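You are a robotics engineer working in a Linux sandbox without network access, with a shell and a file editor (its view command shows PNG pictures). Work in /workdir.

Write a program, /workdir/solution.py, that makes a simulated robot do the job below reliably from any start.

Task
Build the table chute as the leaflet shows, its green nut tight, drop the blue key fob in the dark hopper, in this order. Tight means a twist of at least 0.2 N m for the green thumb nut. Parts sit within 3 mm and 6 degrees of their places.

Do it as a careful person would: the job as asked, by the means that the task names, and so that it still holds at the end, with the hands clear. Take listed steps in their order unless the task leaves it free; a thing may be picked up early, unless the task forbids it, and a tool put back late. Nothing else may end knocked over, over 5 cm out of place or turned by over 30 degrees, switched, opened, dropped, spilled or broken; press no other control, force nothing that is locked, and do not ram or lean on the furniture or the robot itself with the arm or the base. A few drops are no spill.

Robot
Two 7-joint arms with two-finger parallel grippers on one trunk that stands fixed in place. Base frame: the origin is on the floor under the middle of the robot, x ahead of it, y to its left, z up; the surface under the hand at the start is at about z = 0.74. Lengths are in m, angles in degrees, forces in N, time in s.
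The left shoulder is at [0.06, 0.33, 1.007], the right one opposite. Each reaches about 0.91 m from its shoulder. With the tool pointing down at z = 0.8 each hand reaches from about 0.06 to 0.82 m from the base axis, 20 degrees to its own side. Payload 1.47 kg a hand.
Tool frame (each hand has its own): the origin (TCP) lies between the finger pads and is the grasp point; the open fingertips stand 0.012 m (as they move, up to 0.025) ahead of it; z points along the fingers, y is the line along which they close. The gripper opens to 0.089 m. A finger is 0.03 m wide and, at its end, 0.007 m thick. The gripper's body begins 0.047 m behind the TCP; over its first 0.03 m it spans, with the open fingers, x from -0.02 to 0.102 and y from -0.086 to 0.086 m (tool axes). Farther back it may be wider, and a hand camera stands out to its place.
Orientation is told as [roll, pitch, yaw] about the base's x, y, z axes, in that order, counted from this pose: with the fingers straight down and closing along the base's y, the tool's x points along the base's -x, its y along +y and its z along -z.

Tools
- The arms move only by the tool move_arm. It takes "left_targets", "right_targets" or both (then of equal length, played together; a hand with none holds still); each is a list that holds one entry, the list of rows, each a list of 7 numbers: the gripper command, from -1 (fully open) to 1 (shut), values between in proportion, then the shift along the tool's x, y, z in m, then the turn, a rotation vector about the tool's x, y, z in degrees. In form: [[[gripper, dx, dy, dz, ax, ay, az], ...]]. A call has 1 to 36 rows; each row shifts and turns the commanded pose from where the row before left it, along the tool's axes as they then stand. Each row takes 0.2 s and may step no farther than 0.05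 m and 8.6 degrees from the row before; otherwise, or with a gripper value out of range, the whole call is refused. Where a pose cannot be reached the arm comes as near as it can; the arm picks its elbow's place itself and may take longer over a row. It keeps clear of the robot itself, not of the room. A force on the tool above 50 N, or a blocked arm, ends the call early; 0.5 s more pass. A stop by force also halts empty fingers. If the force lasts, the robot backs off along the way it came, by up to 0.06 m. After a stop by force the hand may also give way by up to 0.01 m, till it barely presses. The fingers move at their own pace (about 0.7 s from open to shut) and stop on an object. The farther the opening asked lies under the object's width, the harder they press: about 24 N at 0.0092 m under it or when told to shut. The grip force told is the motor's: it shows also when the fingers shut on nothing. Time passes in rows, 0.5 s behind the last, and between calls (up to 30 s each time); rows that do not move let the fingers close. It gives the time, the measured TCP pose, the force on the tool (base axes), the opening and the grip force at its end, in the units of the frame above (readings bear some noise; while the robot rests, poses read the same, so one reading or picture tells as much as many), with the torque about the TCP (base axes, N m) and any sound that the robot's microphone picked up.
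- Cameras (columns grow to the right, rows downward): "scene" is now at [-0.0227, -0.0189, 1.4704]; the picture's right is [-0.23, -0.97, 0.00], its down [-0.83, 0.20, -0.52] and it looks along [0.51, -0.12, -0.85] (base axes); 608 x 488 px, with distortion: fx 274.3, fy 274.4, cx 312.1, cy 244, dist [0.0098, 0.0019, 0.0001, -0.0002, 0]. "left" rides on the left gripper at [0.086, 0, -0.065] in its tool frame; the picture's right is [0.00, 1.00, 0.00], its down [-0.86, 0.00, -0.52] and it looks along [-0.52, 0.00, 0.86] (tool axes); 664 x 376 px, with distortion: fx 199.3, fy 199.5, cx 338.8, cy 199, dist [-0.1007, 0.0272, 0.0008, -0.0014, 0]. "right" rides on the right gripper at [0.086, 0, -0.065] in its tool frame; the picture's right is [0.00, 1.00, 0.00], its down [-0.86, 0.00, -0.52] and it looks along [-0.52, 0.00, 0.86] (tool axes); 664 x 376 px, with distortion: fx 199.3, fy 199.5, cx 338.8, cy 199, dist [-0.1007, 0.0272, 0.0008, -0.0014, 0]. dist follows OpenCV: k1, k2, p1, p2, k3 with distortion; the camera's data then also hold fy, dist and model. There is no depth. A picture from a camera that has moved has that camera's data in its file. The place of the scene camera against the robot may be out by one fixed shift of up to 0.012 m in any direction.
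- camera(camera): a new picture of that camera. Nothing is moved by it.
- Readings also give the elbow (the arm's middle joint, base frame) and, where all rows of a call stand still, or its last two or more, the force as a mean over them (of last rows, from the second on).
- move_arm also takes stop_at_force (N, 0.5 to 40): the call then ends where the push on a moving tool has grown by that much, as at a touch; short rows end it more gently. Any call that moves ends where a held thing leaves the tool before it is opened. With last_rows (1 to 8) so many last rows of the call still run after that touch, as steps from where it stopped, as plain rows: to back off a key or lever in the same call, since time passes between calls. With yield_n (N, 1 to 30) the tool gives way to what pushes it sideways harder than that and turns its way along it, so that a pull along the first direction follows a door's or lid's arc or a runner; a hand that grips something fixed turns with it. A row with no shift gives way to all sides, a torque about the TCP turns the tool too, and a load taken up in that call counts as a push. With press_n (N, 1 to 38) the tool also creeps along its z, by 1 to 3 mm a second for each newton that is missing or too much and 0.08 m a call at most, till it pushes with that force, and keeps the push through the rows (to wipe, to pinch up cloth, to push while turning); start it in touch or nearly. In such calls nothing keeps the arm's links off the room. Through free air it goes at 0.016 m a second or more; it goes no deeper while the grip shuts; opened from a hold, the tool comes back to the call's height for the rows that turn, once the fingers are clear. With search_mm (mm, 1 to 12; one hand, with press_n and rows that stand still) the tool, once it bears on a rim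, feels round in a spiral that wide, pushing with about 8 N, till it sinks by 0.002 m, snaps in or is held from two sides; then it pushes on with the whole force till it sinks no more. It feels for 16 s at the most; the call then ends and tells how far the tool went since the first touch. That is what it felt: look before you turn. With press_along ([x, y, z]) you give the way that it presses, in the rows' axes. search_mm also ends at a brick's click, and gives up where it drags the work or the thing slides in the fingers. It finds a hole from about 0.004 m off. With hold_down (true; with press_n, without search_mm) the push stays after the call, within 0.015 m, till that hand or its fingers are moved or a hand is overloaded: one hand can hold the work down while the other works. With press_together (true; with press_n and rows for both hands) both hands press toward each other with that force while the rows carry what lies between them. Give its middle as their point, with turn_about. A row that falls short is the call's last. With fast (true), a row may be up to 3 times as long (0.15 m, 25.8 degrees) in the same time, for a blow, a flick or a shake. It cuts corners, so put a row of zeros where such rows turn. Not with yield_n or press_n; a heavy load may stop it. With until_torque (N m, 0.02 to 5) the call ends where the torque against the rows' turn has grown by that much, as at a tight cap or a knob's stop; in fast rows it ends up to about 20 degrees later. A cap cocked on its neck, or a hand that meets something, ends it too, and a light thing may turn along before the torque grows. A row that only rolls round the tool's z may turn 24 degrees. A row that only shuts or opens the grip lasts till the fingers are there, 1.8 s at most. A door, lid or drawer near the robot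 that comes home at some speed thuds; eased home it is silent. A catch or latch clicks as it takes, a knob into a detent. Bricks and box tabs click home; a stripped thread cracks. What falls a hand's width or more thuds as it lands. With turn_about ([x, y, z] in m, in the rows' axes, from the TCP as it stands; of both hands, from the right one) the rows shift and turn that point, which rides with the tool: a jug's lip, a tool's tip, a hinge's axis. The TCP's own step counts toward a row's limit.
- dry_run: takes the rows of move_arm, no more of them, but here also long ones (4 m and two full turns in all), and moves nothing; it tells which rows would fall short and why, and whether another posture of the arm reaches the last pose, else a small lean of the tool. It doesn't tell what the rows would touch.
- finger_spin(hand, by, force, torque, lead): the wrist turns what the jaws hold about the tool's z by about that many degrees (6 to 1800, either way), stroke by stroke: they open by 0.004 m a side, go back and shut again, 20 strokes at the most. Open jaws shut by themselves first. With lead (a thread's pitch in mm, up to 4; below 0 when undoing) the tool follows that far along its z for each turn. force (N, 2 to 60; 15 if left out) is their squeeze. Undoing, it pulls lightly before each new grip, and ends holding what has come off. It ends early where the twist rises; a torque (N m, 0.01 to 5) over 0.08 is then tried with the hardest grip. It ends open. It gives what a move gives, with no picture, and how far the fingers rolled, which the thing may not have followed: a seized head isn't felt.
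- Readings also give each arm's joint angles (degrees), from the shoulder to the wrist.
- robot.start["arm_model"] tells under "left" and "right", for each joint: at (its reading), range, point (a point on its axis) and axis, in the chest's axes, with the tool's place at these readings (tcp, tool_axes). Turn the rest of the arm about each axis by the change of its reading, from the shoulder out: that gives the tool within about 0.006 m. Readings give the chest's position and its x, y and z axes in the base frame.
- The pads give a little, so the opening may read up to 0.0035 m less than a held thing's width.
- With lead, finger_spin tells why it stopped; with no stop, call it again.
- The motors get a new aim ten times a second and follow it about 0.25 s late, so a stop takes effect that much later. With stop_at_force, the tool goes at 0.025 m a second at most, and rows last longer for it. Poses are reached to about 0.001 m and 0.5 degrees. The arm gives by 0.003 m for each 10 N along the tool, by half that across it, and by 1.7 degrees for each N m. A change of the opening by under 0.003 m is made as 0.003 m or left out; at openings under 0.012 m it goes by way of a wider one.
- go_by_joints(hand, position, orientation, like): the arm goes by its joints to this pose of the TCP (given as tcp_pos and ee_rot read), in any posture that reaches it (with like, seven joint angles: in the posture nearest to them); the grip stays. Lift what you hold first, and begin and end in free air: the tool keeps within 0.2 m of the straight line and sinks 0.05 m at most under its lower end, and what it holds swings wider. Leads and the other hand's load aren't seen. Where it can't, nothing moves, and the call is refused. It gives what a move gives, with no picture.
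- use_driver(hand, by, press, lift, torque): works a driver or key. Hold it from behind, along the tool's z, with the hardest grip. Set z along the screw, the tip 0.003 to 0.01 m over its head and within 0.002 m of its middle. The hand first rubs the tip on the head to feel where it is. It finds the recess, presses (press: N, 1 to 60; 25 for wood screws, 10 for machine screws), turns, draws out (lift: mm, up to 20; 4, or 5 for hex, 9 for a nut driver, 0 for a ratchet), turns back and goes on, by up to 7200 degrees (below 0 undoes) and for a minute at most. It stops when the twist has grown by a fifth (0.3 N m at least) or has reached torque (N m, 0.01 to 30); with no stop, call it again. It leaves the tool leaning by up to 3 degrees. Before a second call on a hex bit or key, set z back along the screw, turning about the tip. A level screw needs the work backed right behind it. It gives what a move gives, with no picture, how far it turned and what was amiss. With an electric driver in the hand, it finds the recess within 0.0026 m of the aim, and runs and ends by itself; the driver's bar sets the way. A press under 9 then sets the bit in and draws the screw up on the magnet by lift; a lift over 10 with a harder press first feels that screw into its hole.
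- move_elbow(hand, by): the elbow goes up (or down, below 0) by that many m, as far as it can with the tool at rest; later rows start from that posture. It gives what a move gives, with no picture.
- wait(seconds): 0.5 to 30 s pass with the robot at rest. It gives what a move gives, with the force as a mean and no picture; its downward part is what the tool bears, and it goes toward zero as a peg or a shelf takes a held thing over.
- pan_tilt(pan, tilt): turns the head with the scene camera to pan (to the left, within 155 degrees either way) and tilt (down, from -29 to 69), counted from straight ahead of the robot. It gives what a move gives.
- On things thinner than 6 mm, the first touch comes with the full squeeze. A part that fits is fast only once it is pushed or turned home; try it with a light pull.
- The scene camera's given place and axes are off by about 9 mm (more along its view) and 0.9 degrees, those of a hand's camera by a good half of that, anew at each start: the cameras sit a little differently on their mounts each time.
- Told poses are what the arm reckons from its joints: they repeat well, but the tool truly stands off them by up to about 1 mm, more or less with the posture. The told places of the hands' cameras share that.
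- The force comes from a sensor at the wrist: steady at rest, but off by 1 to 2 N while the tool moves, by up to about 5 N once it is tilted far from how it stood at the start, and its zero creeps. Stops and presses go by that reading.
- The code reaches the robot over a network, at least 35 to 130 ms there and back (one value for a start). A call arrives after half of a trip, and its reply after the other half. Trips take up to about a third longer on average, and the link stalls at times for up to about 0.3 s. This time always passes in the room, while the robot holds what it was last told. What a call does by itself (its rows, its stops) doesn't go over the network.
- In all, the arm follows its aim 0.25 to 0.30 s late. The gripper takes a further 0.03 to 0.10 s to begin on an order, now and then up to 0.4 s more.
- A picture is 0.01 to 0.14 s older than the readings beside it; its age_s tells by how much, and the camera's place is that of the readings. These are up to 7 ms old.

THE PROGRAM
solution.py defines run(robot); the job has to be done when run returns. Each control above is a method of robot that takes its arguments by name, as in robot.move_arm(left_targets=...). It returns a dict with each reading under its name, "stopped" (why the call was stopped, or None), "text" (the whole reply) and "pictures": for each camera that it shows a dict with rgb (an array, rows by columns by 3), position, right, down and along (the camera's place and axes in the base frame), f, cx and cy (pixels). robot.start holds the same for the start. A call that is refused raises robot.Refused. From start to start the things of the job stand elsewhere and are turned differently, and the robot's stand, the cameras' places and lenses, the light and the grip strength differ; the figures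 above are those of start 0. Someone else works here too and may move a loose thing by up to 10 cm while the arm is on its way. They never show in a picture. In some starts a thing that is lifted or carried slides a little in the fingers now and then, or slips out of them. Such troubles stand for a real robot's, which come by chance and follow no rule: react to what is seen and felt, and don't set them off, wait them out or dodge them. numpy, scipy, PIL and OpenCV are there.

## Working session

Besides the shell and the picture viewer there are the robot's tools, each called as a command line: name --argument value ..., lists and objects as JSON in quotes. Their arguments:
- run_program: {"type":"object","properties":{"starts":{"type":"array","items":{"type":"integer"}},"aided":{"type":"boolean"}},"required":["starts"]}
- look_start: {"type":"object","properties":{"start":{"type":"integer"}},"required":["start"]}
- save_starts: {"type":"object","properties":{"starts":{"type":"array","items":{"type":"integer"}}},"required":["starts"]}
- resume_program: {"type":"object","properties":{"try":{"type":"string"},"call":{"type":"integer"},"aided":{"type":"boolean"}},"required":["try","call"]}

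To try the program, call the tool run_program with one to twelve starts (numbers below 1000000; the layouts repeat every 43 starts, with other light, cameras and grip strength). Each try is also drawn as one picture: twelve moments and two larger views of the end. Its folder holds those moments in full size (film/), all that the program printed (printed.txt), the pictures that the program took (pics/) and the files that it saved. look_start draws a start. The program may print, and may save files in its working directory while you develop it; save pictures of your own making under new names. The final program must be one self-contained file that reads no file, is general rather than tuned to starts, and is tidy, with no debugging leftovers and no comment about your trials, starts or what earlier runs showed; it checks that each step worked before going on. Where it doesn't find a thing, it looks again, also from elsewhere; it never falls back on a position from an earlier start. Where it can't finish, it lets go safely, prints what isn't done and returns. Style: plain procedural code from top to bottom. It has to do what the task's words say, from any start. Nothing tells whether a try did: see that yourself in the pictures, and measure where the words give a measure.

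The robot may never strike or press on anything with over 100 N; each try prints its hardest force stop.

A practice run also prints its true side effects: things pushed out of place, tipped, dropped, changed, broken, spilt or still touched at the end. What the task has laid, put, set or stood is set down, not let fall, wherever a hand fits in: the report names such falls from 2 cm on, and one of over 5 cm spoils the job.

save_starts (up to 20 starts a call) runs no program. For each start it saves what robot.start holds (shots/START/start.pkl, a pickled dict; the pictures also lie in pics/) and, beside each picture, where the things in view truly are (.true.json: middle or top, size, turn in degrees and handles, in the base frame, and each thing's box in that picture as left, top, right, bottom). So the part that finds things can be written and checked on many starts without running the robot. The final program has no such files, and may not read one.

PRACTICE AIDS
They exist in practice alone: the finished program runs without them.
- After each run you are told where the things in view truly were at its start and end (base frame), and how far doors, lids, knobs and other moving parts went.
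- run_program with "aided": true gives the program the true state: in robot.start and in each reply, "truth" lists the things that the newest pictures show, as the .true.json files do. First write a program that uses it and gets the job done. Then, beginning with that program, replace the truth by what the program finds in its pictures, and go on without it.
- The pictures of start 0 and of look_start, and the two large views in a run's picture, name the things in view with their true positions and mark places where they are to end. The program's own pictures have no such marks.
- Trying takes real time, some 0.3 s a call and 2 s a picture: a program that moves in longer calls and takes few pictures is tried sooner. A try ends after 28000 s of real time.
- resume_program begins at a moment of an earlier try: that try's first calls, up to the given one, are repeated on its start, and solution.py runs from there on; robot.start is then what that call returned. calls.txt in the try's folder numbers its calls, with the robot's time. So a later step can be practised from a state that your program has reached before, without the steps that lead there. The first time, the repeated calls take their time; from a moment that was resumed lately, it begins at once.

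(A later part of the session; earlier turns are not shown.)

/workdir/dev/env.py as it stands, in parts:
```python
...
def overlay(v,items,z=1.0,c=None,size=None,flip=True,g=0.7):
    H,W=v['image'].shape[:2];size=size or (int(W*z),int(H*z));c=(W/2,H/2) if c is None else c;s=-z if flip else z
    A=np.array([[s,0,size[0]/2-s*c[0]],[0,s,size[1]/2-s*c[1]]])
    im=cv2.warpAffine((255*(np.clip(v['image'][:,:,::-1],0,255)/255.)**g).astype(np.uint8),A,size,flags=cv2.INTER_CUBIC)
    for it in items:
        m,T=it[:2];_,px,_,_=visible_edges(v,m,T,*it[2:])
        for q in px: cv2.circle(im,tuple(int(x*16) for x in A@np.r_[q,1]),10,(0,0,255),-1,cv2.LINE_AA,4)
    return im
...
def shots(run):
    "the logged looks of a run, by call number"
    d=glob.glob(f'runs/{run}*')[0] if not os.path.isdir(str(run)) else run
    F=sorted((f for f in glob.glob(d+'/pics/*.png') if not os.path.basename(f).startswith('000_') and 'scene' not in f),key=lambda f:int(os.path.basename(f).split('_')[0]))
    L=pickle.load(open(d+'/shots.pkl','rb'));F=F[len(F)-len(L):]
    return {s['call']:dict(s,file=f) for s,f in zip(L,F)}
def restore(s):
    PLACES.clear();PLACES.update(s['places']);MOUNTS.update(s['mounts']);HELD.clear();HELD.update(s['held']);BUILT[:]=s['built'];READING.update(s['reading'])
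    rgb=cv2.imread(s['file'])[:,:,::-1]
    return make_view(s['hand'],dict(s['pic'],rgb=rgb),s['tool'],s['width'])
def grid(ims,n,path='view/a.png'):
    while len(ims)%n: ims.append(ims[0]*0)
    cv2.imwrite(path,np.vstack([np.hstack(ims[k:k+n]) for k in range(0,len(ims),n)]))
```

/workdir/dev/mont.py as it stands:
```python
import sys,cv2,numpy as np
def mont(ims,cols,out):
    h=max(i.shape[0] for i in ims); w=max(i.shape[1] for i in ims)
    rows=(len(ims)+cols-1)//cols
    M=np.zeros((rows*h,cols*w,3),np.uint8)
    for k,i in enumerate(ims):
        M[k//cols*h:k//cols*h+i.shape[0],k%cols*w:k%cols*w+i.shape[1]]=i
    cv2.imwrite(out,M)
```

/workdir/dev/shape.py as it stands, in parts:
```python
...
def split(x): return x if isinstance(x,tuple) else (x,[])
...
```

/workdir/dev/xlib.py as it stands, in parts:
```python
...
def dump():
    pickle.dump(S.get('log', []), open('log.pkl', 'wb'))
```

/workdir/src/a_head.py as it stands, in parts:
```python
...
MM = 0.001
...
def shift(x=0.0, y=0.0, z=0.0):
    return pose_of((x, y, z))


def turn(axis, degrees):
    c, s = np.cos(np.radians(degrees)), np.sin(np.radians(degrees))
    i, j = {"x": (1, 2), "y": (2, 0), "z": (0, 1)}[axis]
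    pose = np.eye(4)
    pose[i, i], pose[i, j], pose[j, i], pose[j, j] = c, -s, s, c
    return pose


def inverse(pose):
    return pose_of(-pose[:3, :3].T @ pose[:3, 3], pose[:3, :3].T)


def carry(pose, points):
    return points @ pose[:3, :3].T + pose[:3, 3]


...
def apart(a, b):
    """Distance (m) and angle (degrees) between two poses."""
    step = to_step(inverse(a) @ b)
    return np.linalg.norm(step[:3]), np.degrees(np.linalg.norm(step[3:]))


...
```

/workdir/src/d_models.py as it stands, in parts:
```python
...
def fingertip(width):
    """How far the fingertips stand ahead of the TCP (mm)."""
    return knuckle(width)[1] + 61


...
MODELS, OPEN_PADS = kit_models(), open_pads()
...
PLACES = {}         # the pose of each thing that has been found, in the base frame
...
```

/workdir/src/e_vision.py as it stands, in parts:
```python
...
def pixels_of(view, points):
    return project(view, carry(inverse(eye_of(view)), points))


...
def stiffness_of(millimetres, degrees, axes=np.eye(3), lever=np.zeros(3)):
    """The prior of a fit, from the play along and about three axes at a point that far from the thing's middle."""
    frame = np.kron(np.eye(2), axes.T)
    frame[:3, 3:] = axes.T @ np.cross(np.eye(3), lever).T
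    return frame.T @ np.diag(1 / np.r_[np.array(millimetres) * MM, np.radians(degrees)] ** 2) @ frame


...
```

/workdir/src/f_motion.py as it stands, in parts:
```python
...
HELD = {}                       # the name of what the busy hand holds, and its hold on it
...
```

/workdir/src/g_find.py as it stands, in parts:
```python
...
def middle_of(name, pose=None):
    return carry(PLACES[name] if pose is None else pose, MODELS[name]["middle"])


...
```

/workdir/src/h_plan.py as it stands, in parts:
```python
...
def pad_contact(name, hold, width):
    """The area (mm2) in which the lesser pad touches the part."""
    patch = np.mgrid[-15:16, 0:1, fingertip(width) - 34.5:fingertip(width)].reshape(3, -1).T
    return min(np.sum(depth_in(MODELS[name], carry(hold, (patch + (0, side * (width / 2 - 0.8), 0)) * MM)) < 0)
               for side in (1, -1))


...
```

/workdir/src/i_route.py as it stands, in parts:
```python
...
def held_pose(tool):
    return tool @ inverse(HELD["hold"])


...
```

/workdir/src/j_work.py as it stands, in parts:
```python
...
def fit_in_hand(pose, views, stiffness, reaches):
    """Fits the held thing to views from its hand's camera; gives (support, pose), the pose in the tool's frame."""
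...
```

```bash
cd /workdir; awk '$1>=180 && $1<=203' runs/029_start1004/dev.txt | cut -c1-230; echo ...; awk '$1>=247 && $1<=262' runs/029_start1004/dev.txt | cut -c1-230; echo ...;  awk '$1>=262 && $1<=500' runs/029_start1004/dev.txt | grep -v "13 {'stop_at_force': 5}\|move_arm l [34]  \[" | cut -c1-230 | head -90
```

```text
 180  415.3    .move_arm l 3 {'stop_at_force': 8}  [540.5 -35.6 961.2] F [ 0.2 -0.1  0. ]  w40.1   
 181  419.3    .look left 
 181  419.3    = sits_home True  sup 0.76 
 181  419.3  = put home  
 181  419.3  = next_move <low section left c0.6 w56 tilt 0/0 cam 87/90 open 76/76>  
 181  419.3  take  <low section left c0.6 w56 tilt 0/0 cam 87/90 open 76/76>
 182  419.3    .move_arm l 1   [540.5 -35.5 960.9] F [ 0.1 -0.1  0. ]  w75.2   
 183  421.5    .move_arm l 3   [ 539.9  -34.7 1040.5] F [ 0.2 -0.1  0. ]  w75.2   
 184  423.0    .go_by_joints l   dt5.7 dq252 off4 [516. 139. 913.] F [ 0.1 -0.3  0.1]  w75.2   
 185  428.7    .move_arm l 2 {'stop_at_force': 6}  [515.7 139.2 872.9] F [ 0.1 -0.2  0. ]  w75.2   
 186  431.1    .look left 
 186  431.1    = follow True  low section[ 0.4 -0.4 -0.  -0.   0.   0.5] sup 0.58 
 187  431.1    .move_arm l 3 {'stop_at_force': 5}  [516.3 138.5 832.4] F [ 0.1 -0.3  0. ]  w75.2   
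 188  433.6    .look left 
 188  433.6    = follow True  low section[-0.1  0.1  0.   0.   0.   0. ] sup 0.66 
 189  433.6    .move_arm l 3 {'stop_at_force': 5}  [515.9 138.5 792.6] F [ 0.  -0.2 -0.1]  w75.2   
 190  436.1    .move_arm l 1   [515.9 138.4 792.9] F [0.1 0.  0.2]  w56.0   
 191  437.7    .move_arm l 2 {'stop_at_force': 15}  [516.1 138.6 833.2] F [-0.1 -0.2 -0.8]  w56.0   
 192  440.1    .move_arm l 1   [515.9 138.7 832.8] F [-0.2 -0.3 -0.8]  w56.0   
 192  440.9  = take held  
 192  440.9  put  <low section left c0.6 w56 tilt 0/0 cam 180/90 open 76/76>
 193  440.9    .move_arm l 4   [515.8 138.8 952.6] F [-0.2 -0.1 -0.3]  w56.0   
 194  442.6    .go_by_joints l   dt2.0 dq54 off1 [ 501.  -132.6 1015.5] F [ 0.1 -0.3 -0.3]  w56.0   
 195  444.6    .move_arm l 4   [ 540.3 -172.3  919.1] F [ 0.  -0.1 -0.5]  w56.0   
 196  446.2    .move_arm l 2 {'stop_at_force': 6}  [ 540.1 -173.   878.7] F [ 0.  -0.3  0.7]  w56.0   
 197  448.6    .move_arm l 1   [ 540.1 -172.9  878.7] F [ 0.  -0.4  0.8]  w56.0   
 198  449.4    .look left 
 198  449.4    = has_slid False  held[-0.3 -0.3 -0.   0.  -0.  -0. ] 
 198  449.4    = plate_offset [-0.   0.6  0. ] y0  
 199  449.4      .move_arm l 2 {'stop_at_force': 4}  [ 540.4 -175.4  878.6] F [ 0.  -0.1  0.4]  w56.0 row 2: touch  
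 200  450.9      .move_arm l 5 {'press_n': 7}  [ 540.8 -175.5  878.4] F [-1.   1.1  7.5]  w56.0   
 201  452.6        .move_arm l 3   [ 539.6 -175.   879.5] F [ 0.   0.  -0.6]  w56.0   
 202  453.8        .move_arm l 13 {'stop_at_force': 5}  [ 540.3 -175.4  878.7] F [-0.2  0.   0.4]  w56.0 row 4: touch  
 203  455.1        .move_arm l 3   [ 540.2 -176.6  881. ] F [ 0.2  0.1 -0.6]  w56.0   
...
 247  513.0        .move_arm l 3   [ 541.1 -175.1  882. ] F [-0.5 -0.8 -0.1]  w56.0   
 248  514.2        .move_arm l 13 {'stop_at_force': 5}  [ 541.7 -174.9  878.8] F [-0.7 -1.2  1.1]  w56.0 row 5: touch  
 248  515.7      = tap_round None  
 248  515.7    = feel_home False seated-aim [ 1.3  1.2 26. ] seated-global [ 1.3  1.8 26. ] 
 249  515.7    .move_arm l 2 {'stop_at_force': 15}  [ 541.6 -174.9  878.9] F [-0.7 -0.9  0.4]  w56.0   
 249  516.8    = goal_for_held <low section left c3.1 w56 tilt 0/0 cam 180/90 open 76/76>  
 250  516.8    .move_arm l 2 {'stop_at_force': 6}  [ 540.2 -173.4  878.9] F [ 0.2 -2.3 -0.1]  w56.0   
 251  517.8    .move_arm l 1   [ 540.1 -173.3  879. ] F [-0.1 -2.3  0. ]  w56.0   
 252  518.6    .look left 
 252  518.6    = has_slid False  held[ 0.1 -0.1 -0.  -0.  -0.   0. ] 
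 252  518.6    = plate_offset [-0.1  0.7  0. ] y0  
 253  518.6      .move_arm l 2 {'stop_at_force': 4}  [ 541.2 -173.9  878.5] F [-0.9 -0.4  1.5]  w56.0 row 2: touch  
 254  520.1      .move_arm l 5 {'press_n': 7}  [ 541.3 -175.2  878.3] F [-1.5  0.3  6.4]  w56.0   
 255  521.8        .move_arm l 3   [ 539.2 -174.3  880.7] F [-0.4  0.  -0.4]  w56.0   
 256  523.0        .move_arm l 13 {'stop_at_force': 5}  [ 540.1 -174.7  878.6] F [-0.2  0.2  0.8]  w56.0 row 4: touch  
 257  524.4        .move_arm l 3   [ 539.4 -176.7  880.8] F [-0.5  0.  -0.4]  w56.0   
 258  525.6        .move_arm l 13 {'stop_at_force': 5}  [ 540.7 -177.   878.5] F [-0.4  0.2  0.3]  w56.0 row 4: touch  
 259  527.0        .move_arm l 3   [ 540.7 -175.4  881.1] F [-0.3  0.1 -0.6]  w56.0   
 260  528.2        .move_arm l 13 {'stop_at_force': 5}  [ 541.  -175.2  878.7] F [-0.2  0.1  0.5]  w56.0 row 4: touch  
 261  529.6        .move_arm l 3   [ 538.6 -176.2  880.7] F [ 0.8  0.1 -0.3]  w56.0   
 262  530.8        .move_arm l 13 {'stop_at_force': 5}  [ 539.3 -176.5  878.9] F [0.4 0.2 1. ]  w56.0 row 4: touch  
...
 263  532.2        .move_arm l 3   [ 541.1 -176.8  880.7] F [-0.4 -0.1 -0.6]  w56.0   
 265  534.8        .move_arm l 3   [ 539.8 -174.3  881.5] F [-0.5 -0.4 -0.2]  w56.0   
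 267  537.4        .move_arm l 3   [ 538.6 -177.2  881.4] F [0.1 0.6 0.2]  w56.0   
 269  540.0        .move_arm l 3   [ 541.3 -176.6  880.7] F [-0.4  0.  -0.6]  w56.0   
 271  542.6        .move_arm l 3   [ 538.3 -174.3  881. ] F [ 1.2 -0.5 -0.2]  w56.0   
 273  545.2        .move_arm l 3   [ 540.6 -177.9  881.2] F [-0.2  0.  -0.2]  w56.0   
 275  547.8        .move_arm l 3   [ 540.5 -173.5  880.8] F [-0.1 -0.9 -0.4]  w56.0   
 277  550.4        .move_arm l 3   [ 538.6 -176.   881.3] F [1.2 0.7 0.2]  w56.0   
 279  553.0        .move_arm l 3   [ 542.3 -176.8  880.5] F [-0.5  0.1 -0.2]  w56.0   
 281  555.6        .move_arm l 3   [ 539.2 -173.5  880.9] F [ 0.2 -0.8 -0.1]  w56.0   
 283  558.3        .move_arm l 3   [ 539.  -177.9  881.2] F [ 0.3  0.7 -0.3]  w56.0   
 285  560.9        .move_arm l 3   [ 541.9 -175.2  881.4] F [-1.2 -1.8 -0.2]  w56.0   
 287  563.5        .move_arm l 3   [ 537.8 -175.2  881.3] F [ 1.4  0.3 -0.1]  w56.0   
 289  566.3        .move_arm l 3   [ 541.7 -178.4  880. ] F [-0.8  0.2 -0.3]  w56.0   
 291  568.9        .move_arm l 3   [ 540.2 -173.2  881.3] F [-0.3 -0.6  0. ]  w56.0   
 293  571.6        .move_arm l 3   [ 537.9 -177.5  880.9] F [ 1.5  1.5 -0.7]  w56.0   
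 295  574.2        .move_arm l 3   [ 543.1 -175.2  881.3] F [-1.  -0.3 -0.2]  w56.0   
 297  576.9        .move_arm l 3   [ 538.8 -174.2  881.5] F [ 0.9 -2.5 -0.5]  w56.0   
 299  579.5        .move_arm l 3   [ 540.3 -178.5  880.8] F [-0.1  0.5 -0.3]  w56.0   
 301  582.1        .move_arm l 3   [ 542.5 -174.3  881.8] F [-0.9 -2.8  0.1]  w56.0   
 302  584.8      = tap_round None  
 302  584.8    = feel_home False seated-aim [ 2.1  2.5 25.6] seated-global [ 2.1  3.2 25.6] 
 303  584.8    .move_arm l 2 {'stop_at_force': 15}  [ 542.4 -173.3  878.6] F [-1.8 -2.6  0.6]  w56.0   
 303  585.8    = goal_for_held <low section left c6.1 w56 tilt 0/0 cam 180/90 open 76/76>  
 304  585.8    .move_arm l 2 {'stop_at_force': 6}  [ 541.  -172.6  878.7] F [ 0.3 -2.9  0. ]  w56.0   
 305  586.9    .move_arm l 1   [ 540.7 -172.7  878.6] F [ 0.2 -2.5 -0.1]  w56.0   
 306  587.7    .look left 
 306  587.7    = has_slid False  held[-0.2 -0.1 -0.   0.  -0.  -0. ] 
 306  587.7    = plate_offset [-0.   0.5  0. ] y0  
 307  587.7      .move_arm l 2 {'stop_at_force': 4}  [ 541.1 -173.5  878.1] F [-0.6 -0.6  0.9]  w56.0 row 2: touch  
 308  589.1      .move_arm l 5 {'press_n': 7}  [ 540.9 -174.2  878. ] F [-1.4  0.2  6.8]  w56.0   
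 309  590.8        .move_arm l 3   [ 539.9 -174.5  879.9] F [-0.4 -0.5 -0.2]  w56.0   
 311  593.4        .move_arm l 3   [ 540.4 -176.9  879.7] F [ 0.1  0.7 -0.7]  w56.0   
 313  596.1        .move_arm l 3   [ 540.9 -174.6  881.2] F [-0.5 -0.7 -0.1]  w56.0   
 315  598.8        .move_arm l 3   [ 538.3 -176.1  881.1] F [ 0.6 -0.3 -0.2]  w56.0   
 317  601.4        .move_arm l 3   [ 542.3 -177.3  881.1] F [-0.4 -0.4 -0.2]  w56.0   
 319  604.0        .move_arm l 3   [ 540.5 -173.6  881.2] F [-0.3 -2.  -0.9]  w56.0   
 321  606.6        .move_arm l 3   [ 538.7 -177.9  880.3] F [0.5 0.6 0.1]  w56.0   
 323  609.4        .move_arm l 3   [ 542.9 -175.2  880.6] F [-0.9 -0.3 -0.3]  w56.0   
 325  612.0        .move_arm l 3   [ 538.8 -173.6  882. ] F [ 1.  -2.1  0.2]  w56.0   
 327  614.6        .move_arm l 3   [ 541.9 -178.9  880.5] F [ 0.   0.  -0.5]  w56.0   
 329  617.3        .move_arm l 3   [ 541.4 -173.4  880.9] F [-0.1 -2.3  0.1]  w56.0   
 331  620.0        .move_arm l 3   [ 537.6 -176.3  880.6] F [ 1.9  0.9 -1.2]  w56.0   
 333  622.6        .move_arm l 3   [ 543.4 -176.7  880.6] F [-0.4 -0.2 -0.4]  w56.0   
 335  625.2        .move_arm l 3   [ 539.  -172.8  881.7] F [ 0.4 -2.1  0.3]  w56.0   
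 337  627.8        .move_arm l 3   [ 538.8 -179.   880.9] F [0.1 2.3 0. ]  w56.0   
 339  630.5        .move_arm l 3   [ 543.2 -174.3  881.3] F [-1.2 -2.8  0.4]  w56.0   
 341  633.2        .move_arm l 3   [ 537.9 -174.3  881.5] F [ 1.5 -2.1  0.1]  w56.0   
 343  636.0        .move_arm l 3   [ 542.6 -179.   880.3] F [-0.9  0.2 -0.1]  w56.0   
 345  638.5        .move_arm l 3   [ 540.9 -172.7  881.8] F [ 0.  -2.9 -0.4]  w56.0   
 347  641.2        .move_arm l 3   [ 538.1 -178.7  880.1] F [ 1.3  1.4 -0.2]  w56.0   
 349  643.8        .move_arm l 3   [ 544.1 -176.2  880.4] F [-2.4 -0.7 -0.8]  w56.0   
 351  646.3        .move_arm l 3   [ 537.5 -173.2  882.4] F [ 1.1 -3.1 -0.8]  w56.0   
 353  649.0        .move_arm l 3   [ 540.8 -179.5  880.1] F [-0.6  2.4 -0.6]  w56.0   
 355  651.6        .move_arm l 3   [ 542.7 -173.3  881.4] F [-1.  -2.8  0. ]  w56.0   
 356  654.3      = tap_round None  
 356  654.3    = feel_home False seated-aim [ 1.8  3.1 25.4] seated-global [ 1.8  3.6 25.4] 
 357  654.3    .move_arm l 2 {'stop_at_force': 15}  [ 542.8 -172.2  878.3] F [-0.8 -3.1  0.1]  w56.0   
 357  655.3    = goal_for_held <low section left c0.0 w56 tilt 0/0 cam 180/135 open 76/76> TABLE [575.9 334.8 740. ]  
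 358  655.3    .move_arm l 7   [ 484.4 -111.5 1084.3] F [-0.4 -0.6 -0.2]  w56.0   
 359  657.9    .go_by_joints l   dt1.8 dq52 off1 [575.4 335.3 973.2] F [-0.2 -0.6 -0.6]  w56.0   
 360  659.7    .move_arm l 4   [575.5 335.5 852.7] F [ 0.1 -0.5  0. ]  w56.0   
 361  661.2    .move_arm l 2 {'stop_at_force': 6}  [576.9 334.9 817.7] F [-0.5 -0.3  0.5]  w56.0 row 2: touch  
 362  663.6    .move_arm l 1   [577.  334.9 817.7] F [-0.6 -0.1  0.4]  w56.0   
 363  664.5    .move_arm l 2 {'stop_at_force': 10}  [576.6 334.8 832.7] F [-0.1 -0.3 -0.3]  w56.0   
 364  665.9    .look left 
 364  665.9    = has_slid False  held[ 0.5  0.3 -0.   0.   0.   0. ] 
 364  665.9    = goal_for_held <low section left c0.0 w56 tilt 0/0 cam 180/-45 open 76/76> TABLE [575.9 334.8 740. ]  
 365  665.9    .go_by_joints l   dt5.0 dq179 off3 [577.6 334.4 817.5] F [-0.3 -0.2  7.6]  w56.0   
 366  670.9    .move_arm l 1   [577.6 334.4 817.5] F [-0.1 -0.2  7.6]  w56.0   
 367  671.7    .look left 
 367  671.7    = has_slid False  held[ 0.2  0.   0.  -0.  -0.  -0. ] 
 368  671.7    .move_arm l 2 {'stop_at_force': 4}  [576.5 334.9 817.4] F [ 0.  -0.1  0.5]  w56.0 row 1: touch  
 369  673.1    .move_arm l 2 {'stop_at_force': 15}  [577.3 335.  817.2] F [-2.5 -0.3  8. ]  w56.0   
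 369  674.1    = goal_for_held <low section left c0.1 w56 tilt 0/0 cam 180/90 open 76/76> TABLE [350.4  15.1 740. ]  
 370  674.1    .move_arm l 2   [576.7 334.6 857.3] F [-0.3 -0.3  0.1]  w56.0   
 371  675.7    .go_by_joints l   dt4.3 dq181 off3 [350.3  15.  933.1] F [ 0.3 -0.7 -0.1]  w56.0   
 372  680.0    .move_arm l 3   [350.4  14.7 852.6] F [ 0.  -0.2  0.2]  w56.0   
 373  681.2    .move_arm l 2 {'stop_at_force': 6}  [351.4  14.2 817.6] F [-0.3 -0.2  1. ]  w56.0 row 2: touch  
 374  683.6    .move_arm l 1   [351.4  14.2 817.6] F [-0.3  0.2  0.7]  w56.0   
 375  684.4    .move_arm l 2 {'stop_at_force': 10}  [350.6  14.4 832.5] F [-0.4 -0.3 -0.3]  w56.0   
 376  685.9    .look left 
 376  685.9    = has_slid False  held[ 0.1 -0.  -0.   0.   0.   0. ] 
 376  685.9    = goal_for_held <low section left c0.1 w56 tilt 0/0 cam 180/-90 open 76/76> TABLE [350.4  15.1 740. ]  
 377  685.9    .go_by_joints l   dt5.3 dq181 off7 [350.3  15.6 852.8] F [-0.3 -0.3 -0.1]  w56.0   
 378  691.2    .move_arm l 2 {'stop_at_force': 6}  [350.7  14.6 821.2] F [-0.3 -0.4  1.4]  w56.0 row 2: touch  
 379  693.5    .move_arm l 1   [350.6  14.7 821.2] F [-0.4 -0.7  0.6]  w56.0   
 380  694.3    .move_arm l 2 {'stop_at_force': 10}  [350.3  15.1 836.2] F [-0.3 -0.4 -0.1]  w56.0   
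 381  695.7    .look left 
 381  695.7    = has_slid False  held[-0.3  0.2  0.  -0.   0.   0. ] 
```

```bash
cd /workdir; cat > dev/t40.py <<'EOF'
exec(open('dev/env.py').read())
S=shots(sys.argv[1]);ims=[]
for c in map(int,sys.argv[3:]):
    v=restore(S[c]);n=sys.argv[2]
    T=held_pose(v['tool']) if HELD else PLACES[n]
    px=pixels_of(v,middle_of(n,T))
    for it in ([],[(MODELS[n],T,(),bool(HELD))]):
        ims.append(overlay(v,it,2.0,px,(400,400),g=0.5))
grid(ims,4)
EOF
python3 dev/t40.py 029_start1004 "low section" 186 188 198 364 367 376;  awk '$1>=381 && $1<=440' runs/029_start1004/dev.txt | cut -c1-200 | head -60
```

```text
 381  695.7    .look left 
 381  695.7    = has_slid False  held[-0.3  0.2  0.  -0.   0.   0. ] 
 381  695.7    = goal_for_held <low section left c0.1 w56 tilt 0/0 cam -180/-135 open 76/76> TABLE [365.4  15.1 740. ]  
 382  695.7    .go_by_joints l   dt2.7 dq49 off7 [345.3  35.8 881.6] F [-0.2 -0.7 -0.2]  w56.0   
 383  698.4    .move_arm l 2   [364.9  15.2 852.7] F [-0.2 -0.4  0.2]  w56.0   
 384  699.4    .move_arm l 2 {'stop_at_force': 6}  [365.3  15.  820.9] F [-0.2 -0.1  0.4]  w56.0 row 1: touch  
 385  701.6    .move_arm l 1   [365.3  14.9 820.9] F [-0.2  0.   0.5]  w56.0   
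 386  702.4    .move_arm l 2 {'stop_at_force': 10}  [365.6  14.9 836.3] F [-0.2 -0.5 -0.2]  w56.0   
 387  703.9    .look left 
 387  703.9    = has_slid False  held[ 0.   0.2 -0.  -0.   0.  -0. ] 
 387  703.9    = goal_for_held <low section left c0.1 w56 tilt 0/0 cam 180/45 open 76/76> TABLE [365.4  15.1 740. ]  
 388  703.9    .move_arm l 3   [366.2  15.6 916.8] F [-0.3 -0.4 -0.3]  w56.0   
 389  706.1    .go_by_joints l   dt2.1 dq180 off140 [361.2  20.1 916.9] F [ 0.  -0.3 -0.2]  w0.0 stopped: the held thing left the tool  {'heard': 'thud', 'stopped (left hand)': 'the held thing left th
 390  708.2    .move_arm l 1   [361.3  19.9 917. ] F [-0.3 -0.3  0.4]  w0.0   {'heard': 'thud, thud'}
 390  709.0  = put lost  cpu7
 390  709.0  search_for  low section
 391  709.0      .move_arm l 1   [361.2  19.9 917. ] F [-0.2 -0.4  0.2]  w88.7   
 392  710.6      .go_by_joints l   dt2.3 dq74 off1 [291.7  14.9 959.8] F [-0.1 -0.3 -0.2]  w88.7   
 393  712.9      .look left 
 394  712.9      .go_by_joints l   dt2.7 dq86 off9 [360.7 -50.5 960. ] F [-0.2 -0.3  0.1]  w88.7   
 395  715.6      .look left 
 396  715.6      .go_by_joints l   dt2.5 dq78 off11 [431.7  19.2 960.2] F [-0.4 -0.4  0.1]  w88.7   
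 397  718.1      .look left 
 398  718.1      .go_by_joints l   dt2.5 dq81 off0 [368.3  89.8 960.3] F [ 0.  -0.2  0.2]  w88.7   
 399  720.6      .look left 
 399  720.6      = follow True  high section[ 0.1 -0.3 -0.   0.   0.  -0.7] sup 0.69 
 399  720.6      = find_again False  
 399  720.6    = search_near False true [0 0 0] tilt None cpu1
 400  720.6    .move_arm l 1   [368.4  89.7 960.2] F [-0.2 -0.1  0.1]  w88.7   
 401  722.3    .go_by_joints l   dt1.8 dq48 off1 [ 554.2  133.2 1079.8] F [-0.4 -0.3  0.2]  w88.7   
 402  724.1    .look left 
 403  724.1    .go_by_joints l   dt2.6 dq84 off4 [ 637.5   87.4 1080.1] F [-0.5 -0.2  0.4]  w88.7   
 404  726.7    .look left 
 405  726.7    .go_by_joints l   dt2.4 dq79 off2 [ 576.7  -26.6 1079.8] F [-0.3 -0.3  0.2]  w88.7   
 406  729.1    .look left 
 407  729.1    .go_by_joints l   dt2.5 dq82 off3 [ 476.1    0.4 1080.4] F [-0.4 -0.3  0.5]  w88.7   
 408  731.6    .look left 
 409  731.6      .go_by_joints l   dt2.6 dq74 off1 [ 269.7  550.4 1129.5] F [-0.3 -0.4  1. ]  w88.7   
 409  734.2    = park True  
 410  734.2    .move_arm r 1   [ 270.  -549.7 1129.9] F [0.1 0.2 0.1]  w88.7   
 411  736.2    .go_by_joints r   dt3.6 dq138 off4 [ 519.1 -328.4 1080. ] F [-0.1  0.  -0.1]  w88.7   
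 412  739.8    .look right 
 413  739.8    .go_by_joints r   dt2.6 dq82 off2 [ 651.2 -357.1 1079.7] F [0.  0.2 0.2]  w88.7   
 414  742.4    .look right 
 415  742.4    .go_by_joints r   dt2.4 dq76 off1 [ 628.  -497.1 1080.2] F [0.  0.1 0. ]  w88.7   
 416  744.8    .look right 
 417  744.8    .go_by_joints r   dt2.5 dq82 off6 [ 493.4 -480.5 1080.5] F [0.2 0.3 0.1]  w88.7   
 418  747.3    .look right 
 418  747.3    = find_again False  cpu19
 419  747.3        .go_by_joints r   dt21.1 dq28 off0 [ 269.5 -550.3 1130.6] F [0. 0. 0.]  w88.7   
 419  768.4      = park True  
 420  768.4      .move_arm l 1   [ 270.   550.4 1129.7] F [-0.6 -0.1  0.1]  w88.7   
 421  769.2      .go_by_joints l   dt2.1 dq56 off0 [551.3 141.6 960. ] F [-0.5 -0.5  0.6]  w88.7   
 422  771.3      .look left 
 423  771.3      .go_by_joints l   dt2.6 dq84 off1 [643.7 122.7 960.5] F [-0.7 -0.5  0.8]  w88.7   
 424  773.9      .look left 
 425  773.9      .go_by_joints l   dt2.6 dq80 off0 [669.8 217.1 960. ] F [-0.6 -0.7  0.5]  w88.7   
 426  776.5      .look left 
 427  776.5      .go_by_joints l   dt2.5 dq84 off1 [578.8 245.6 960. ] F [-0.3 -0.6  0.2]  w88.7   
 428  779.0      .look left 
```

View /workdir/view/a.png

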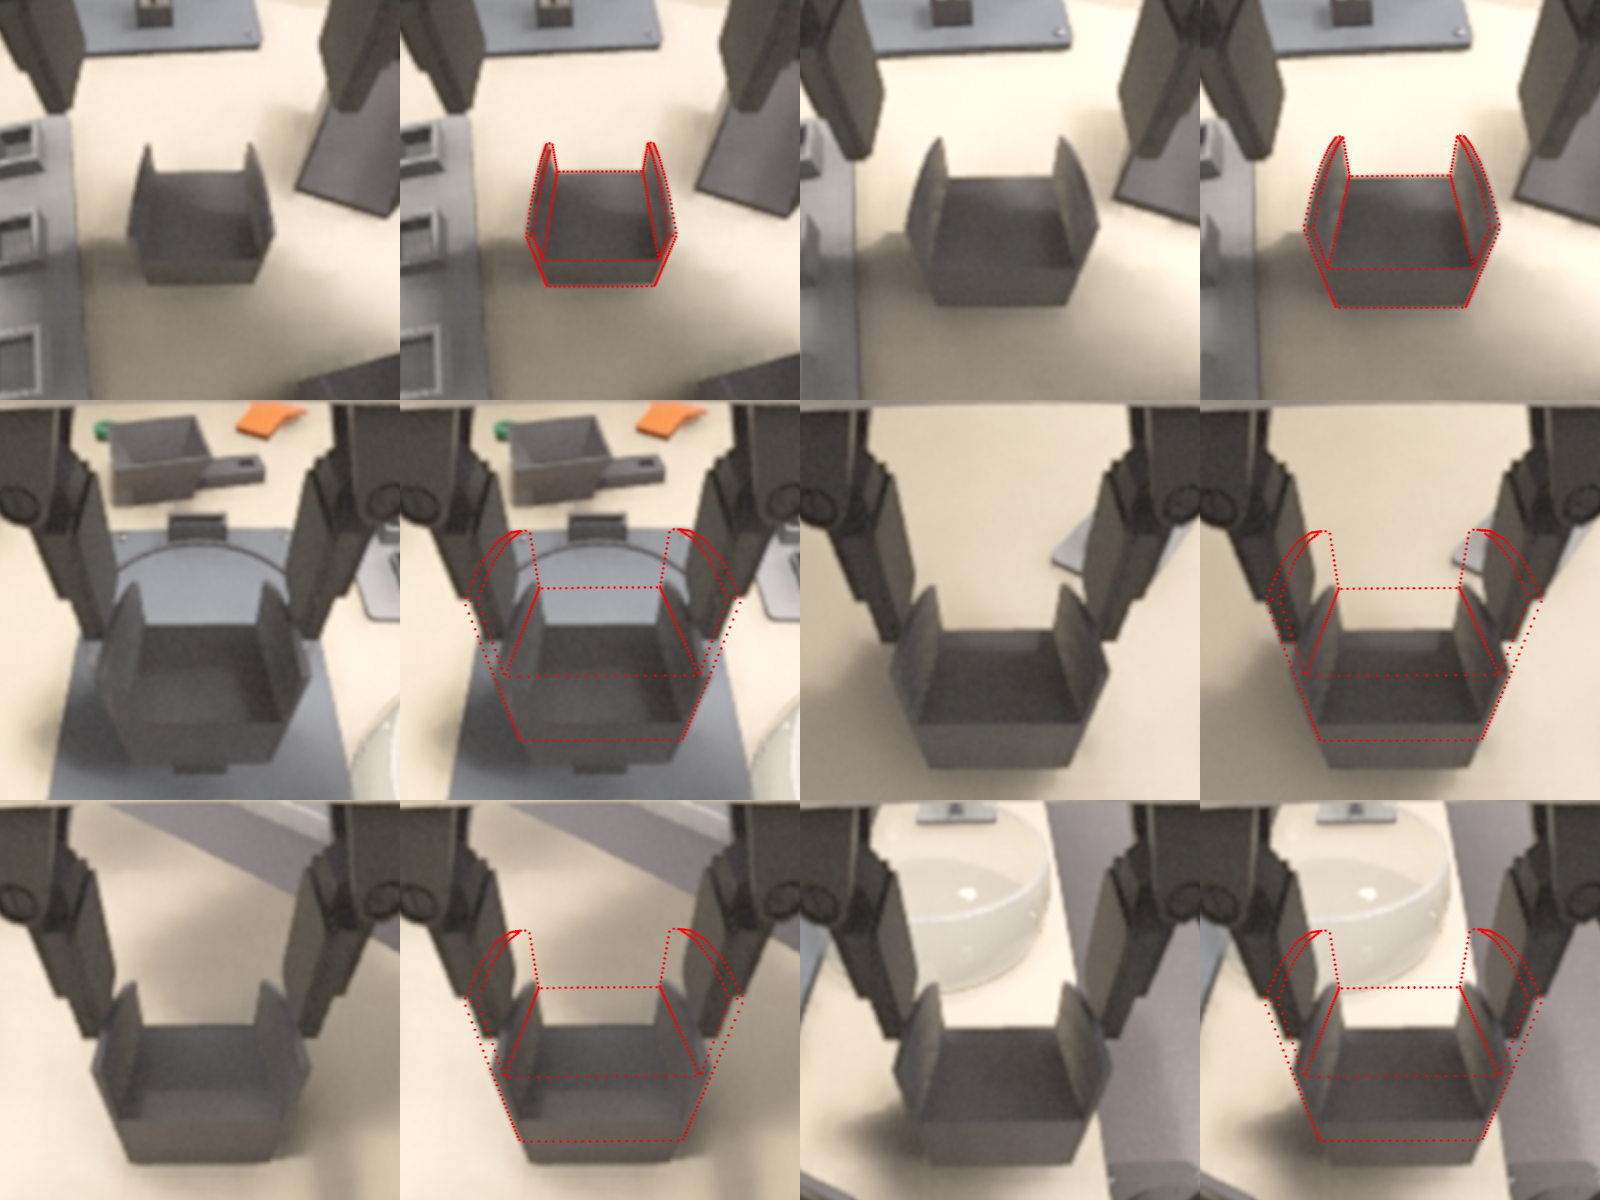

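```bash
cd /workdir; grep -h "#SLID" runs/0[12]*/dev.txt | python3 -c "
import sys,re,numpy as np
R=[]
for l in sys.stdin:
    m=re.search(r'#SLID (.*?) \[(.*?)\] gravity \[(.*?)\] tilt (\S+) (\S+)',l)
    v=np.array(m[2].split(),float);R.append((np.linalg.norm(v),m[1],v,m[3],m[4],m[5]))
R.sort(key=lambda r:-r[0])
print(len(R),np.histogram([r[0] for r in R],[0,3,4,6,8,12,16,20,30,50,1000])[0])
for r in R[:60]: print('%.1f'%r[0],*r[1:])
"; grep -h "has_slid True  *held" runs/0[12]*/dev.txt | python3 -c "
import sys,re,numpy as np
R=[np.array(re.search(r'held\[(.*?)\]',l)[1].split(),float) for l in sys.stdin]
R.sort(key=lambda v:-np.linalg.norm(v[:3]))
print(len(R));[print(r) for r in R[:14]]
R.sort(key=lambda v:-np.linalg.norm(v[3:]));[print(r) for r in R[:8]]"
```

```text
398 [104  52 132   6   3   0   3   2   0  96]
894.4 green sign [-754.6 -356.2  322. ] -0.9 -0.   0.5 90 92
780.0 green thumb nut [ 616.4 -177.5  443.7] 0.9 0.  0.4 90 74
383.6 blue key fob [231.7  10.  305.6] -0.  0.  1. 0 21
310.7 green thumb nut [  6.1   2.6 310.6] -0. -0.  1. 180 178
289.6 green thumb nut [-21.9  12.9 288.5] 0. 0. 1. 180 90
248.0 green thumb nut [ -8.4  -1.1 247.9] -0. -0.  1. 180 180
241.0 tall pillar [  7.2 101.9 218.3] -0.  0.  1. 0 90
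239.4 short pillar [ -3.1   0.5 239.4] -0.  0.  1. 0 0
232.6 high-walled slide section [163.2  21.2 164.4] 0.2 0.  1.  0 0
230.7 tall pillar [-29.1   4.5 228.8] -0.  0.  1. 0 7
227.8 tall pillar [-81.9  67.8 201.5] -0.  0.  1. 0 90
226.8 tall pillar [-109.5   75.4  183.7] 0. 0. 1. 0 90
226.5 tall pillar [ 56.7  82.9 203. ] -0. -0.  1. 0 90
215.4 medium slide section [160.6  38.2 138.4] -0.  0.  1. 0 90
211.4 tall pillar [-69.2  21.3 198.6] -0. -0.  1. 0 90
209.1 green sign [170.3  15.8 120.3]  0.2 -0.   1.  0 90
207.2 tall pillar [-110.5   21.6  173.9] 0. 0. 1. 0 90
200.6 high-walled slide section [-68.3  24.4 187. ] -0.2  0.   1.  0 55
198.7 green thumb nut [ 117.1 -157.3   32. ]  0.3 -0.9  0.3 0 90
196.8 dark hopper [119.6 -46.7 149.1] -0. -0.  1. 0 0
194.5 short pillar [-66.  -49.4 176.2] -0. -0.  1. 0 90
189.3 green sign [ 55.3 118.4 136.9]  0.3 -0.   0.9 0 107
187.2 short pillar [-23.2 -24.5 184.1] -0. -0.  1. 0 1
186.4 medium pillar [-70.    3.2 172.7] 0. 0. 1. 0 90
186.2 high-walled slide section [ 35.9 -51.9 175.2]  0. -0.  1. 0 82
182.2 dark hopper [-17.7 -36.4 177.6] -0.1 -0.   1.  0 0
182.0 blue key fob [-39.2 -91.  152.7] -0.2  0.   1.  91 180
181.9 green sign [-14.5  13.4 180.8] 0.3 0.  0.9 0 101
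180.1 green thumb nut [ 137.   -16.5 -115.8] 0.9 0.  0.4 0 180
175.3 high-walled slide section [-46.5 -82.2 147.7]  0. -0.  1. 0 90
172.6 medium pillar [-14.1 -18.5 171. ] -0. -0.  1. 0 87
170.6 blue key fob [-1.000e-01  1.000e-01  1.706e+02] -0. -0.  1. 90 90
165.7 dark hopper [-41.6  11.6 160. ]  0.2 -0.   1.  0 0
165.4 green sign [-99.7  25.1 129.6] -0.9  0.   0.5 90 90
163.7 medium slide section [-55.7 -47.8 146.3]  0. -0.  1. 0 0
162.4 green thumb nut [ 124.2  -27.4 -101. ] 0.9 0.  0.4 0 90
161.6 medium pillar [-10.2 -91.  133.2] -0.  0.  1. 0 29
160.7 short pillar [-80.9 -69.5 120.2] -0.8 -0.   0.6 0 5
158.5 green sign [ 78.3 -27.9 134.9]  0.3 -0.   0.9 0 92
158.3 green sign [ 16.3  -1.5 157.5] 0.3 0.  0.9 0 89
157.1 green sign [ 20.9  27.7 153.2]  0.3 -0.   0.9 0 82
154.9 dark hopper [-25.1  28.7 150.1] 0.3 0.  0.9 0 8
154.7 short pillar [ 25.5  60.1 140.2] -0. -0.  1. 0 90
154.6 orange dish guard [ 21.7  19.7 151.8] 0.5 0.  0.8 81 81
153.8 green sign [ 30.6   4.4 150.7]  0.3 -0.   0.9 0 99
153.4 green thumb nut [153.3   0.2   5.4]  0.5 -0.8  0.2 79 0
153.1 short pillar [ -1.7 -43.7 146.7] -0. -0.  1. 90 90
152.7 green thumb nut [ 19.7  71.8 133.3] -0.2 -0.   1.  0 90
151.6 medium pillar [ 16.5  72.2 132.3] -0. -0.  1. 0 0
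151.6 green sign [ 75.  -42.7 124.6]  0.3 -0.   0.9 0 90
146.8 dark hopper [-44.4  24.4 137.8] 0. 0. 1. 0 12
146.3 high-walled slide section [  3.2  -0.4 146.3] -0.2 -0.   1.  0 0
145.9 blue key fob [ 39.3 -20.2 139.1] -0. -0.  1. 91 166
144.9 green thumb nut [-57.7  26.2 130.3]  0. -0.  1. 0 0
144.1 low slide section [ 53.7  11.9 133.2] -0. -0.  1. 0 0
141.8 blue key fob [-48.8  40.  127. ]  0. -0.  1. 89 0
141.8 green thumb nut [  0.7  77.7 118.6] -0.2 -0.   1.  0 0
141.5 orange dish guard [ 65.4   7.6 125.2]  0.7 -0.   0.7 81 98
140.2 blue key fob [  4.5   1.6 140.1] 0.2 0.  1.  91 0
140.2 blue key fob [ 6.100e+01 -1.000e-01  1.262e+02] -0.  0.  1. 90 0
70
[-22.4   0.    6.2  -0.  -25.3   0. ]
[ 8.9 -0.  13.5  0.  -0.9 -0. ]
[ 0.1  0.4 16.  -0.   0.5 -0. ]
[-1.7  0.1 12.6  0.  10.4  0. ]
[ 8.8 -0.1  7.2  0.   6.1  0. ]
[ 4.5  0.   9.8  0.   7.5 -0. ]
[ 5.1 -0.2  8.6 -0.   9.   0. ]
[ 0.7 -0.   8.   0.   0.4 -0. ]
[ 5.3  0.2  4.6 -0.   8.9 -0. ]
[-1.7  0.4  6.5 -0.  -2.9 -0. ]
[ 2.5  0.3  5.6 -0.   9.   0. ]
[-2.2  0.3 -5.4 -0.  -5.6 -0. ]
[-1.2  0.   5.6  0.   4.4 -0. ]
[-1.6 -0.6  5.4  0.  -3.6  0. ]
[-22.4   0.    6.2  -0.  -25.3   0. ]
[-1.7  0.1 12.6  0.  10.4  0. ]
[ 5.1 -0.2  8.6 -0.   9.   0. ]
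[ 2.5  0.3  5.6 -0.   9.   0. ]
[ 5.3  0.2  4.6 -0.   8.9 -0. ]
[ 2.3  0.1  4.6  0.   8.8 -0. ]
[3.3 0.6 0.9 0.  7.6 0. ]
[ 4.5  0.   9.8  0.   7.5 -0. ]
```

```bash
cd /workdir; grep "#SLID" runs/0[12]*/dev.txt | python3 -c "
import sys,re,numpy as np
for l in sys.stdin:
    m=re.search(r'#SLID (.*?) \[(.*?)\] gravity \[(.*?)\] tilt (\S+) (\S+)',l)
    v=np.array(m[2].split(),float)
    if 6<np.linalg.norm(v)<50: print(re.sub(' +',' ',l.strip())[5:150])
"; grep -E "has_slid True  *held" runs/0[12]*/dev.txt | python3 -c "
import sys,re,numpy as np
for l in sys.stdin:
    v=np.array(re.search(r'held\[(.*?)\]',l)[1].split(),float)
    if np.linalg.norm(v[:3])>7: print(re.sub(' +',' ',l.strip())[5:150])
"; awk '$1>=178 && $1<=196' runs/029_start1003/dev.txt | cut -c1-160
```

```text
010_start3/dev.txt: 183 361.4 #SLID dark hopper [-3.5 -0.2 -5.6] gravity [ 0.2 -0. 1. ] tilt 4 10
010_start3/dev.txt: 184 373.6 #SLID dark hopper [-3.2 -0.7 -5.3] gravity [ 0.2 -0. 1. ] tilt 10 16
018_start11/dev.txt: 154 356.1 #SLID medium pillar [ 0.2 -10.8 22.9] gravity [-0. 0. 1.] tilt 29 71
018_start14/dev.txt: 434 898.4 #SLID dark hopper [-4.1 4.6 4.6] gravity [-0. -0. 1.] tilt 12 5
018_start14/dev.txt: 486 1022.9 #SLID dark hopper [ 2.3 0.2 -5.8] gravity [-0.2 -0. 1. ] tilt 5 1
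018_start2/dev.txt: 444 921.9 #SLID dark hopper [ 2.2 -0.5 -7.6] gravity [-0. -0. 1.] tilt 4 0
018_start5/dev.txt: 410 861.2 #SLID dark hopper [-16.5 -2.2 -5.2] gravity [-0.1 -0. 1. ] tilt 0 0
019_start17/dev.txt: 113 241.7 #SLID green thumb nut [ 0.8 -10. -1.9] gravity [0.9 0. 0.4] tilt 90 90
019_start4/dev.txt: 155 334.8 #SLID green thumb nut [ -3. -9.1 -17.1] gravity [ 0.3 -0.9 0.3] tilt 90 90
020_start4/dev.txt: 275 730.5 #SLID green thumb nut [-0. -0.2 19.6] gravity [-0. 0. 1.] tilt 180 180
021_start47/dev.txt: 103 204.6 #SLID tall pillar [-4.1 4.5 3.9] gravity [-0. -0. 1.] tilt 91 90
021_start52/dev.txt: 54 121.3 #SLID short pillar [ 7.3 3.7 -1.3] gravity [ 0.2 -0. 1. ] tilt 2 0
024_start79/dev.txt: 418 783.9 #SLID orange dish guard [-9.5 15.1 18.4] gravity [0. 0. 1.] tilt 80 81
024_start80/dev.txt: 228 445.0 #SLID dark hopper [ 3. 1.2 -10.1] gravity [-0.2 -0. 1. ] tilt 4 1
016_start0/dev.txt: 362 774.5 = has_slid True held[ 4.5 0. 9.8 0. 7.5 -0. ]
016_start0/dev.txt: 365 776.7 = has_slid True held[ 5.3 0.2 4.6 -0. 8.9 -0. ]
016_start0/dev.txt: 372 786.2 = has_slid True held[ 8.9 -0. 13.5 0. -0.9 -0. ]
016_start0/dev.txt: 385 804.0 = has_slid True held[ 8.8 -0.1 7.2 0. 6.1 0. ]
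016_start0/dev.txt: 390 812.2 = has_slid True held[-22.4 0. 6.2 -0. -25.3 0. ]
019_start4/dev.txt: 58 132.0 = has_slid True held[-1.7 0.1 12.6 0. 10.4 0. ]
021_start43/dev.txt: 210 419.5 = has_slid True held[ 0.7 -0. 8. 0. 0.4 -0. ]
021_start46/dev.txt: 448 947.5 = has_slid True held[ 5.1 -0.2 8.6 -0. 9. 0. ]
029_start1003/dev.txt: 192 376.1 = has_slid True held[ 0.1 0.4 16. -0. 0.5 -0. ]
 178  354.2    .move_arm l 3 {'stop_at_force': 5}  [498.5 413.9 837. ] F [ 0.2 -0.3  0.6]  w76.1   
 179  356.8    .look left 
 179  356.8    = follow True  medium section[ 0.1 -0.1 -0.  -0.  -0.   0. ] sup 0.71 
 180  356.8    .move_arm l 3 {'stop_at_force': 5}  [498.7 413.9 796.9] F [ 0.2 -0.6  0.5]  w76.1   
 181  359.4    .move_arm l 1   [498.9 414.  797.2] F [-0.1 -0.5  3.1]  w55.9   
 182  361.1    .move_arm l 2 {'stop_at_force': 15}  [499.3 413.9 837.1] F [ 0.3 -0.4  0.1]  w55.9   
 183  363.6    .move_arm l 1   [499.1 413.9 836.8] F [ 0.2 -0.5 -0.1]  w55.9   
 183  364.4  = take held  
 183  364.4  put  <medium section left c0.3 w56 tilt 0/0 cam 180/90 open 76/76>
 184  364.4    .move_arm l 3   [499.6 414.1 916.8] F [ 0.4 -0.5 -0.1]  w55.9   
 185  365.9    .go_by_joints l   dt1.9 dq59 off1 [640.9  94.1 998.1] F [ 0.  -0.6 -0.1]  w55.9   
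 186  367.8    .move_arm l 2   [640.7  93.9 958.9] F [ 0.1 -0.2 -0.5]  w55.9   
 187  369.1    .move_arm l 2 {'stop_at_force': 6}  [640.8  93.7 922.7] F [ 0.2 -0.5  0.9]  w55.9 row 2: touch  
 188  372.1    .move_arm l 1   [640.8  93.8 922.7] F [ 0.  -0.4  0.8]  w55.9   
 189  373.0    .move_arm l 2 {'stop_at_force': 10}  [640.8  94.1 937.7] F [ 0.3 -0.5  0. ]  w55.9   
 190  374.4    .look left 
 190  374.4    = has_slid True  
 191  374.4    .move_arm l 2   [640.8  94.  977.9] F [ 0.3 -0.5  0.2]  w55.9   
 192  376.1    .look left 
 192  376.1    = has_slid True  held[ 0.1  0.4 16.  -0.   0.5 -0. ] 
 192  376.1    = goal_for_held <medium section left c0.1 w56 tilt 0/0 cam 180/90 open 76/76>  
 193  376.1    .go_by_joints l   dt1.8 dq2 off2 [639.9  93.9 975.4] F [ 0.2 -0.5  0. ]  w55.9   
 194  377.9    .move_arm l 2 {'stop_at_force': 6}  [639.6  94.5 934.9] F [ 0.2 -0.5 -0.1]  w55.9   
 195  380.4    .move_arm l 1   [639.7  94.5 935.1] F [ 0.2 -0.3  0.2]  w55.9   
 196  381.2    .look left 
 196  381.2    = has_slid False  held[ 0.   0.1 -0.  -0.  -0.  -0. ] 
 196  381.2    = plate_offset [0.6 0.6 0. ] y-0  
```

```bash
cd /workdir; cat > dev/t41.py <<'EOF'
exec(open('dev/env.py').read())
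def job(d):
    try: S=shots(d)
    except Exception as e: return []
    out=[]
    for c,s in S.items():
        if not s['held']: continue
        v=restore(s);views=[v];t=time.process_time()
        model, gripped, down = MODELS[HELD["name"]], inverse(HELD["hold"]), -views[0]["tool"][2, :3]
        pinch = shift(z=(fingertip(views[0]["width"]) - 10) * MM)
        steady, firm = fit_in_hand(gripped, views, stiffness_of((6, 1, 0.1), (0.03, 0.2, 0.03)), (4, 3, 2, 2))
        sliding = stiffness_of((0.6, 0.3, 1.5), (0.03, 2, 0.03), lever=pinch[:3, 3] - carry(gripped, model["middle"]))
        R=[]
        for drop in np.arange(0,0.037,0.004):
            for angle in (-32,-24,-16,-8,-4,0,4,8,16,24,32):
                if abs(angle)>8 and round(drop*1000)%8: continue
                start = shift(*drop * down) @ pinch @ turn("y", angle) @ inverse(pinch) @ gripped
                backing, pose = fit_in_hand(start, views, sliding, (6, 4, 3, 2))
                R.append((drop,angle,backing,*apart(inverse(gripped) @ pinch, inverse(pose) @ pinch),pad_contact(HELD['name'],inverse(pose),v['width']),np.linalg.norm(carry(pose, model["corners"]) - carry(firm, model["corners"]), axis=1).max()))
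        out.append((d,c,HELD['name'],steady,np.array(R),time.process_time()-t))
    return out
D=sorted(glob.glob('runs/029*')+glob.glob('runs/024*')+glob.glob('runs/023*')+glob.glob('runs/022*'))[::-1]
A=[];t0=time.time()
with mp.Pool(2) as P:
    for o in P.imap(job,D):
        A+=o;pickle.dump(A,open('data/slid.pkl','wb'));print(len(A),time.time()-t0,flush=True)
EOF
timeout 570 python3 dev/t41.py | tail -3
```

```text
558 276.75081038475037
573 289.3124010562897
584 289.32306814193726
```

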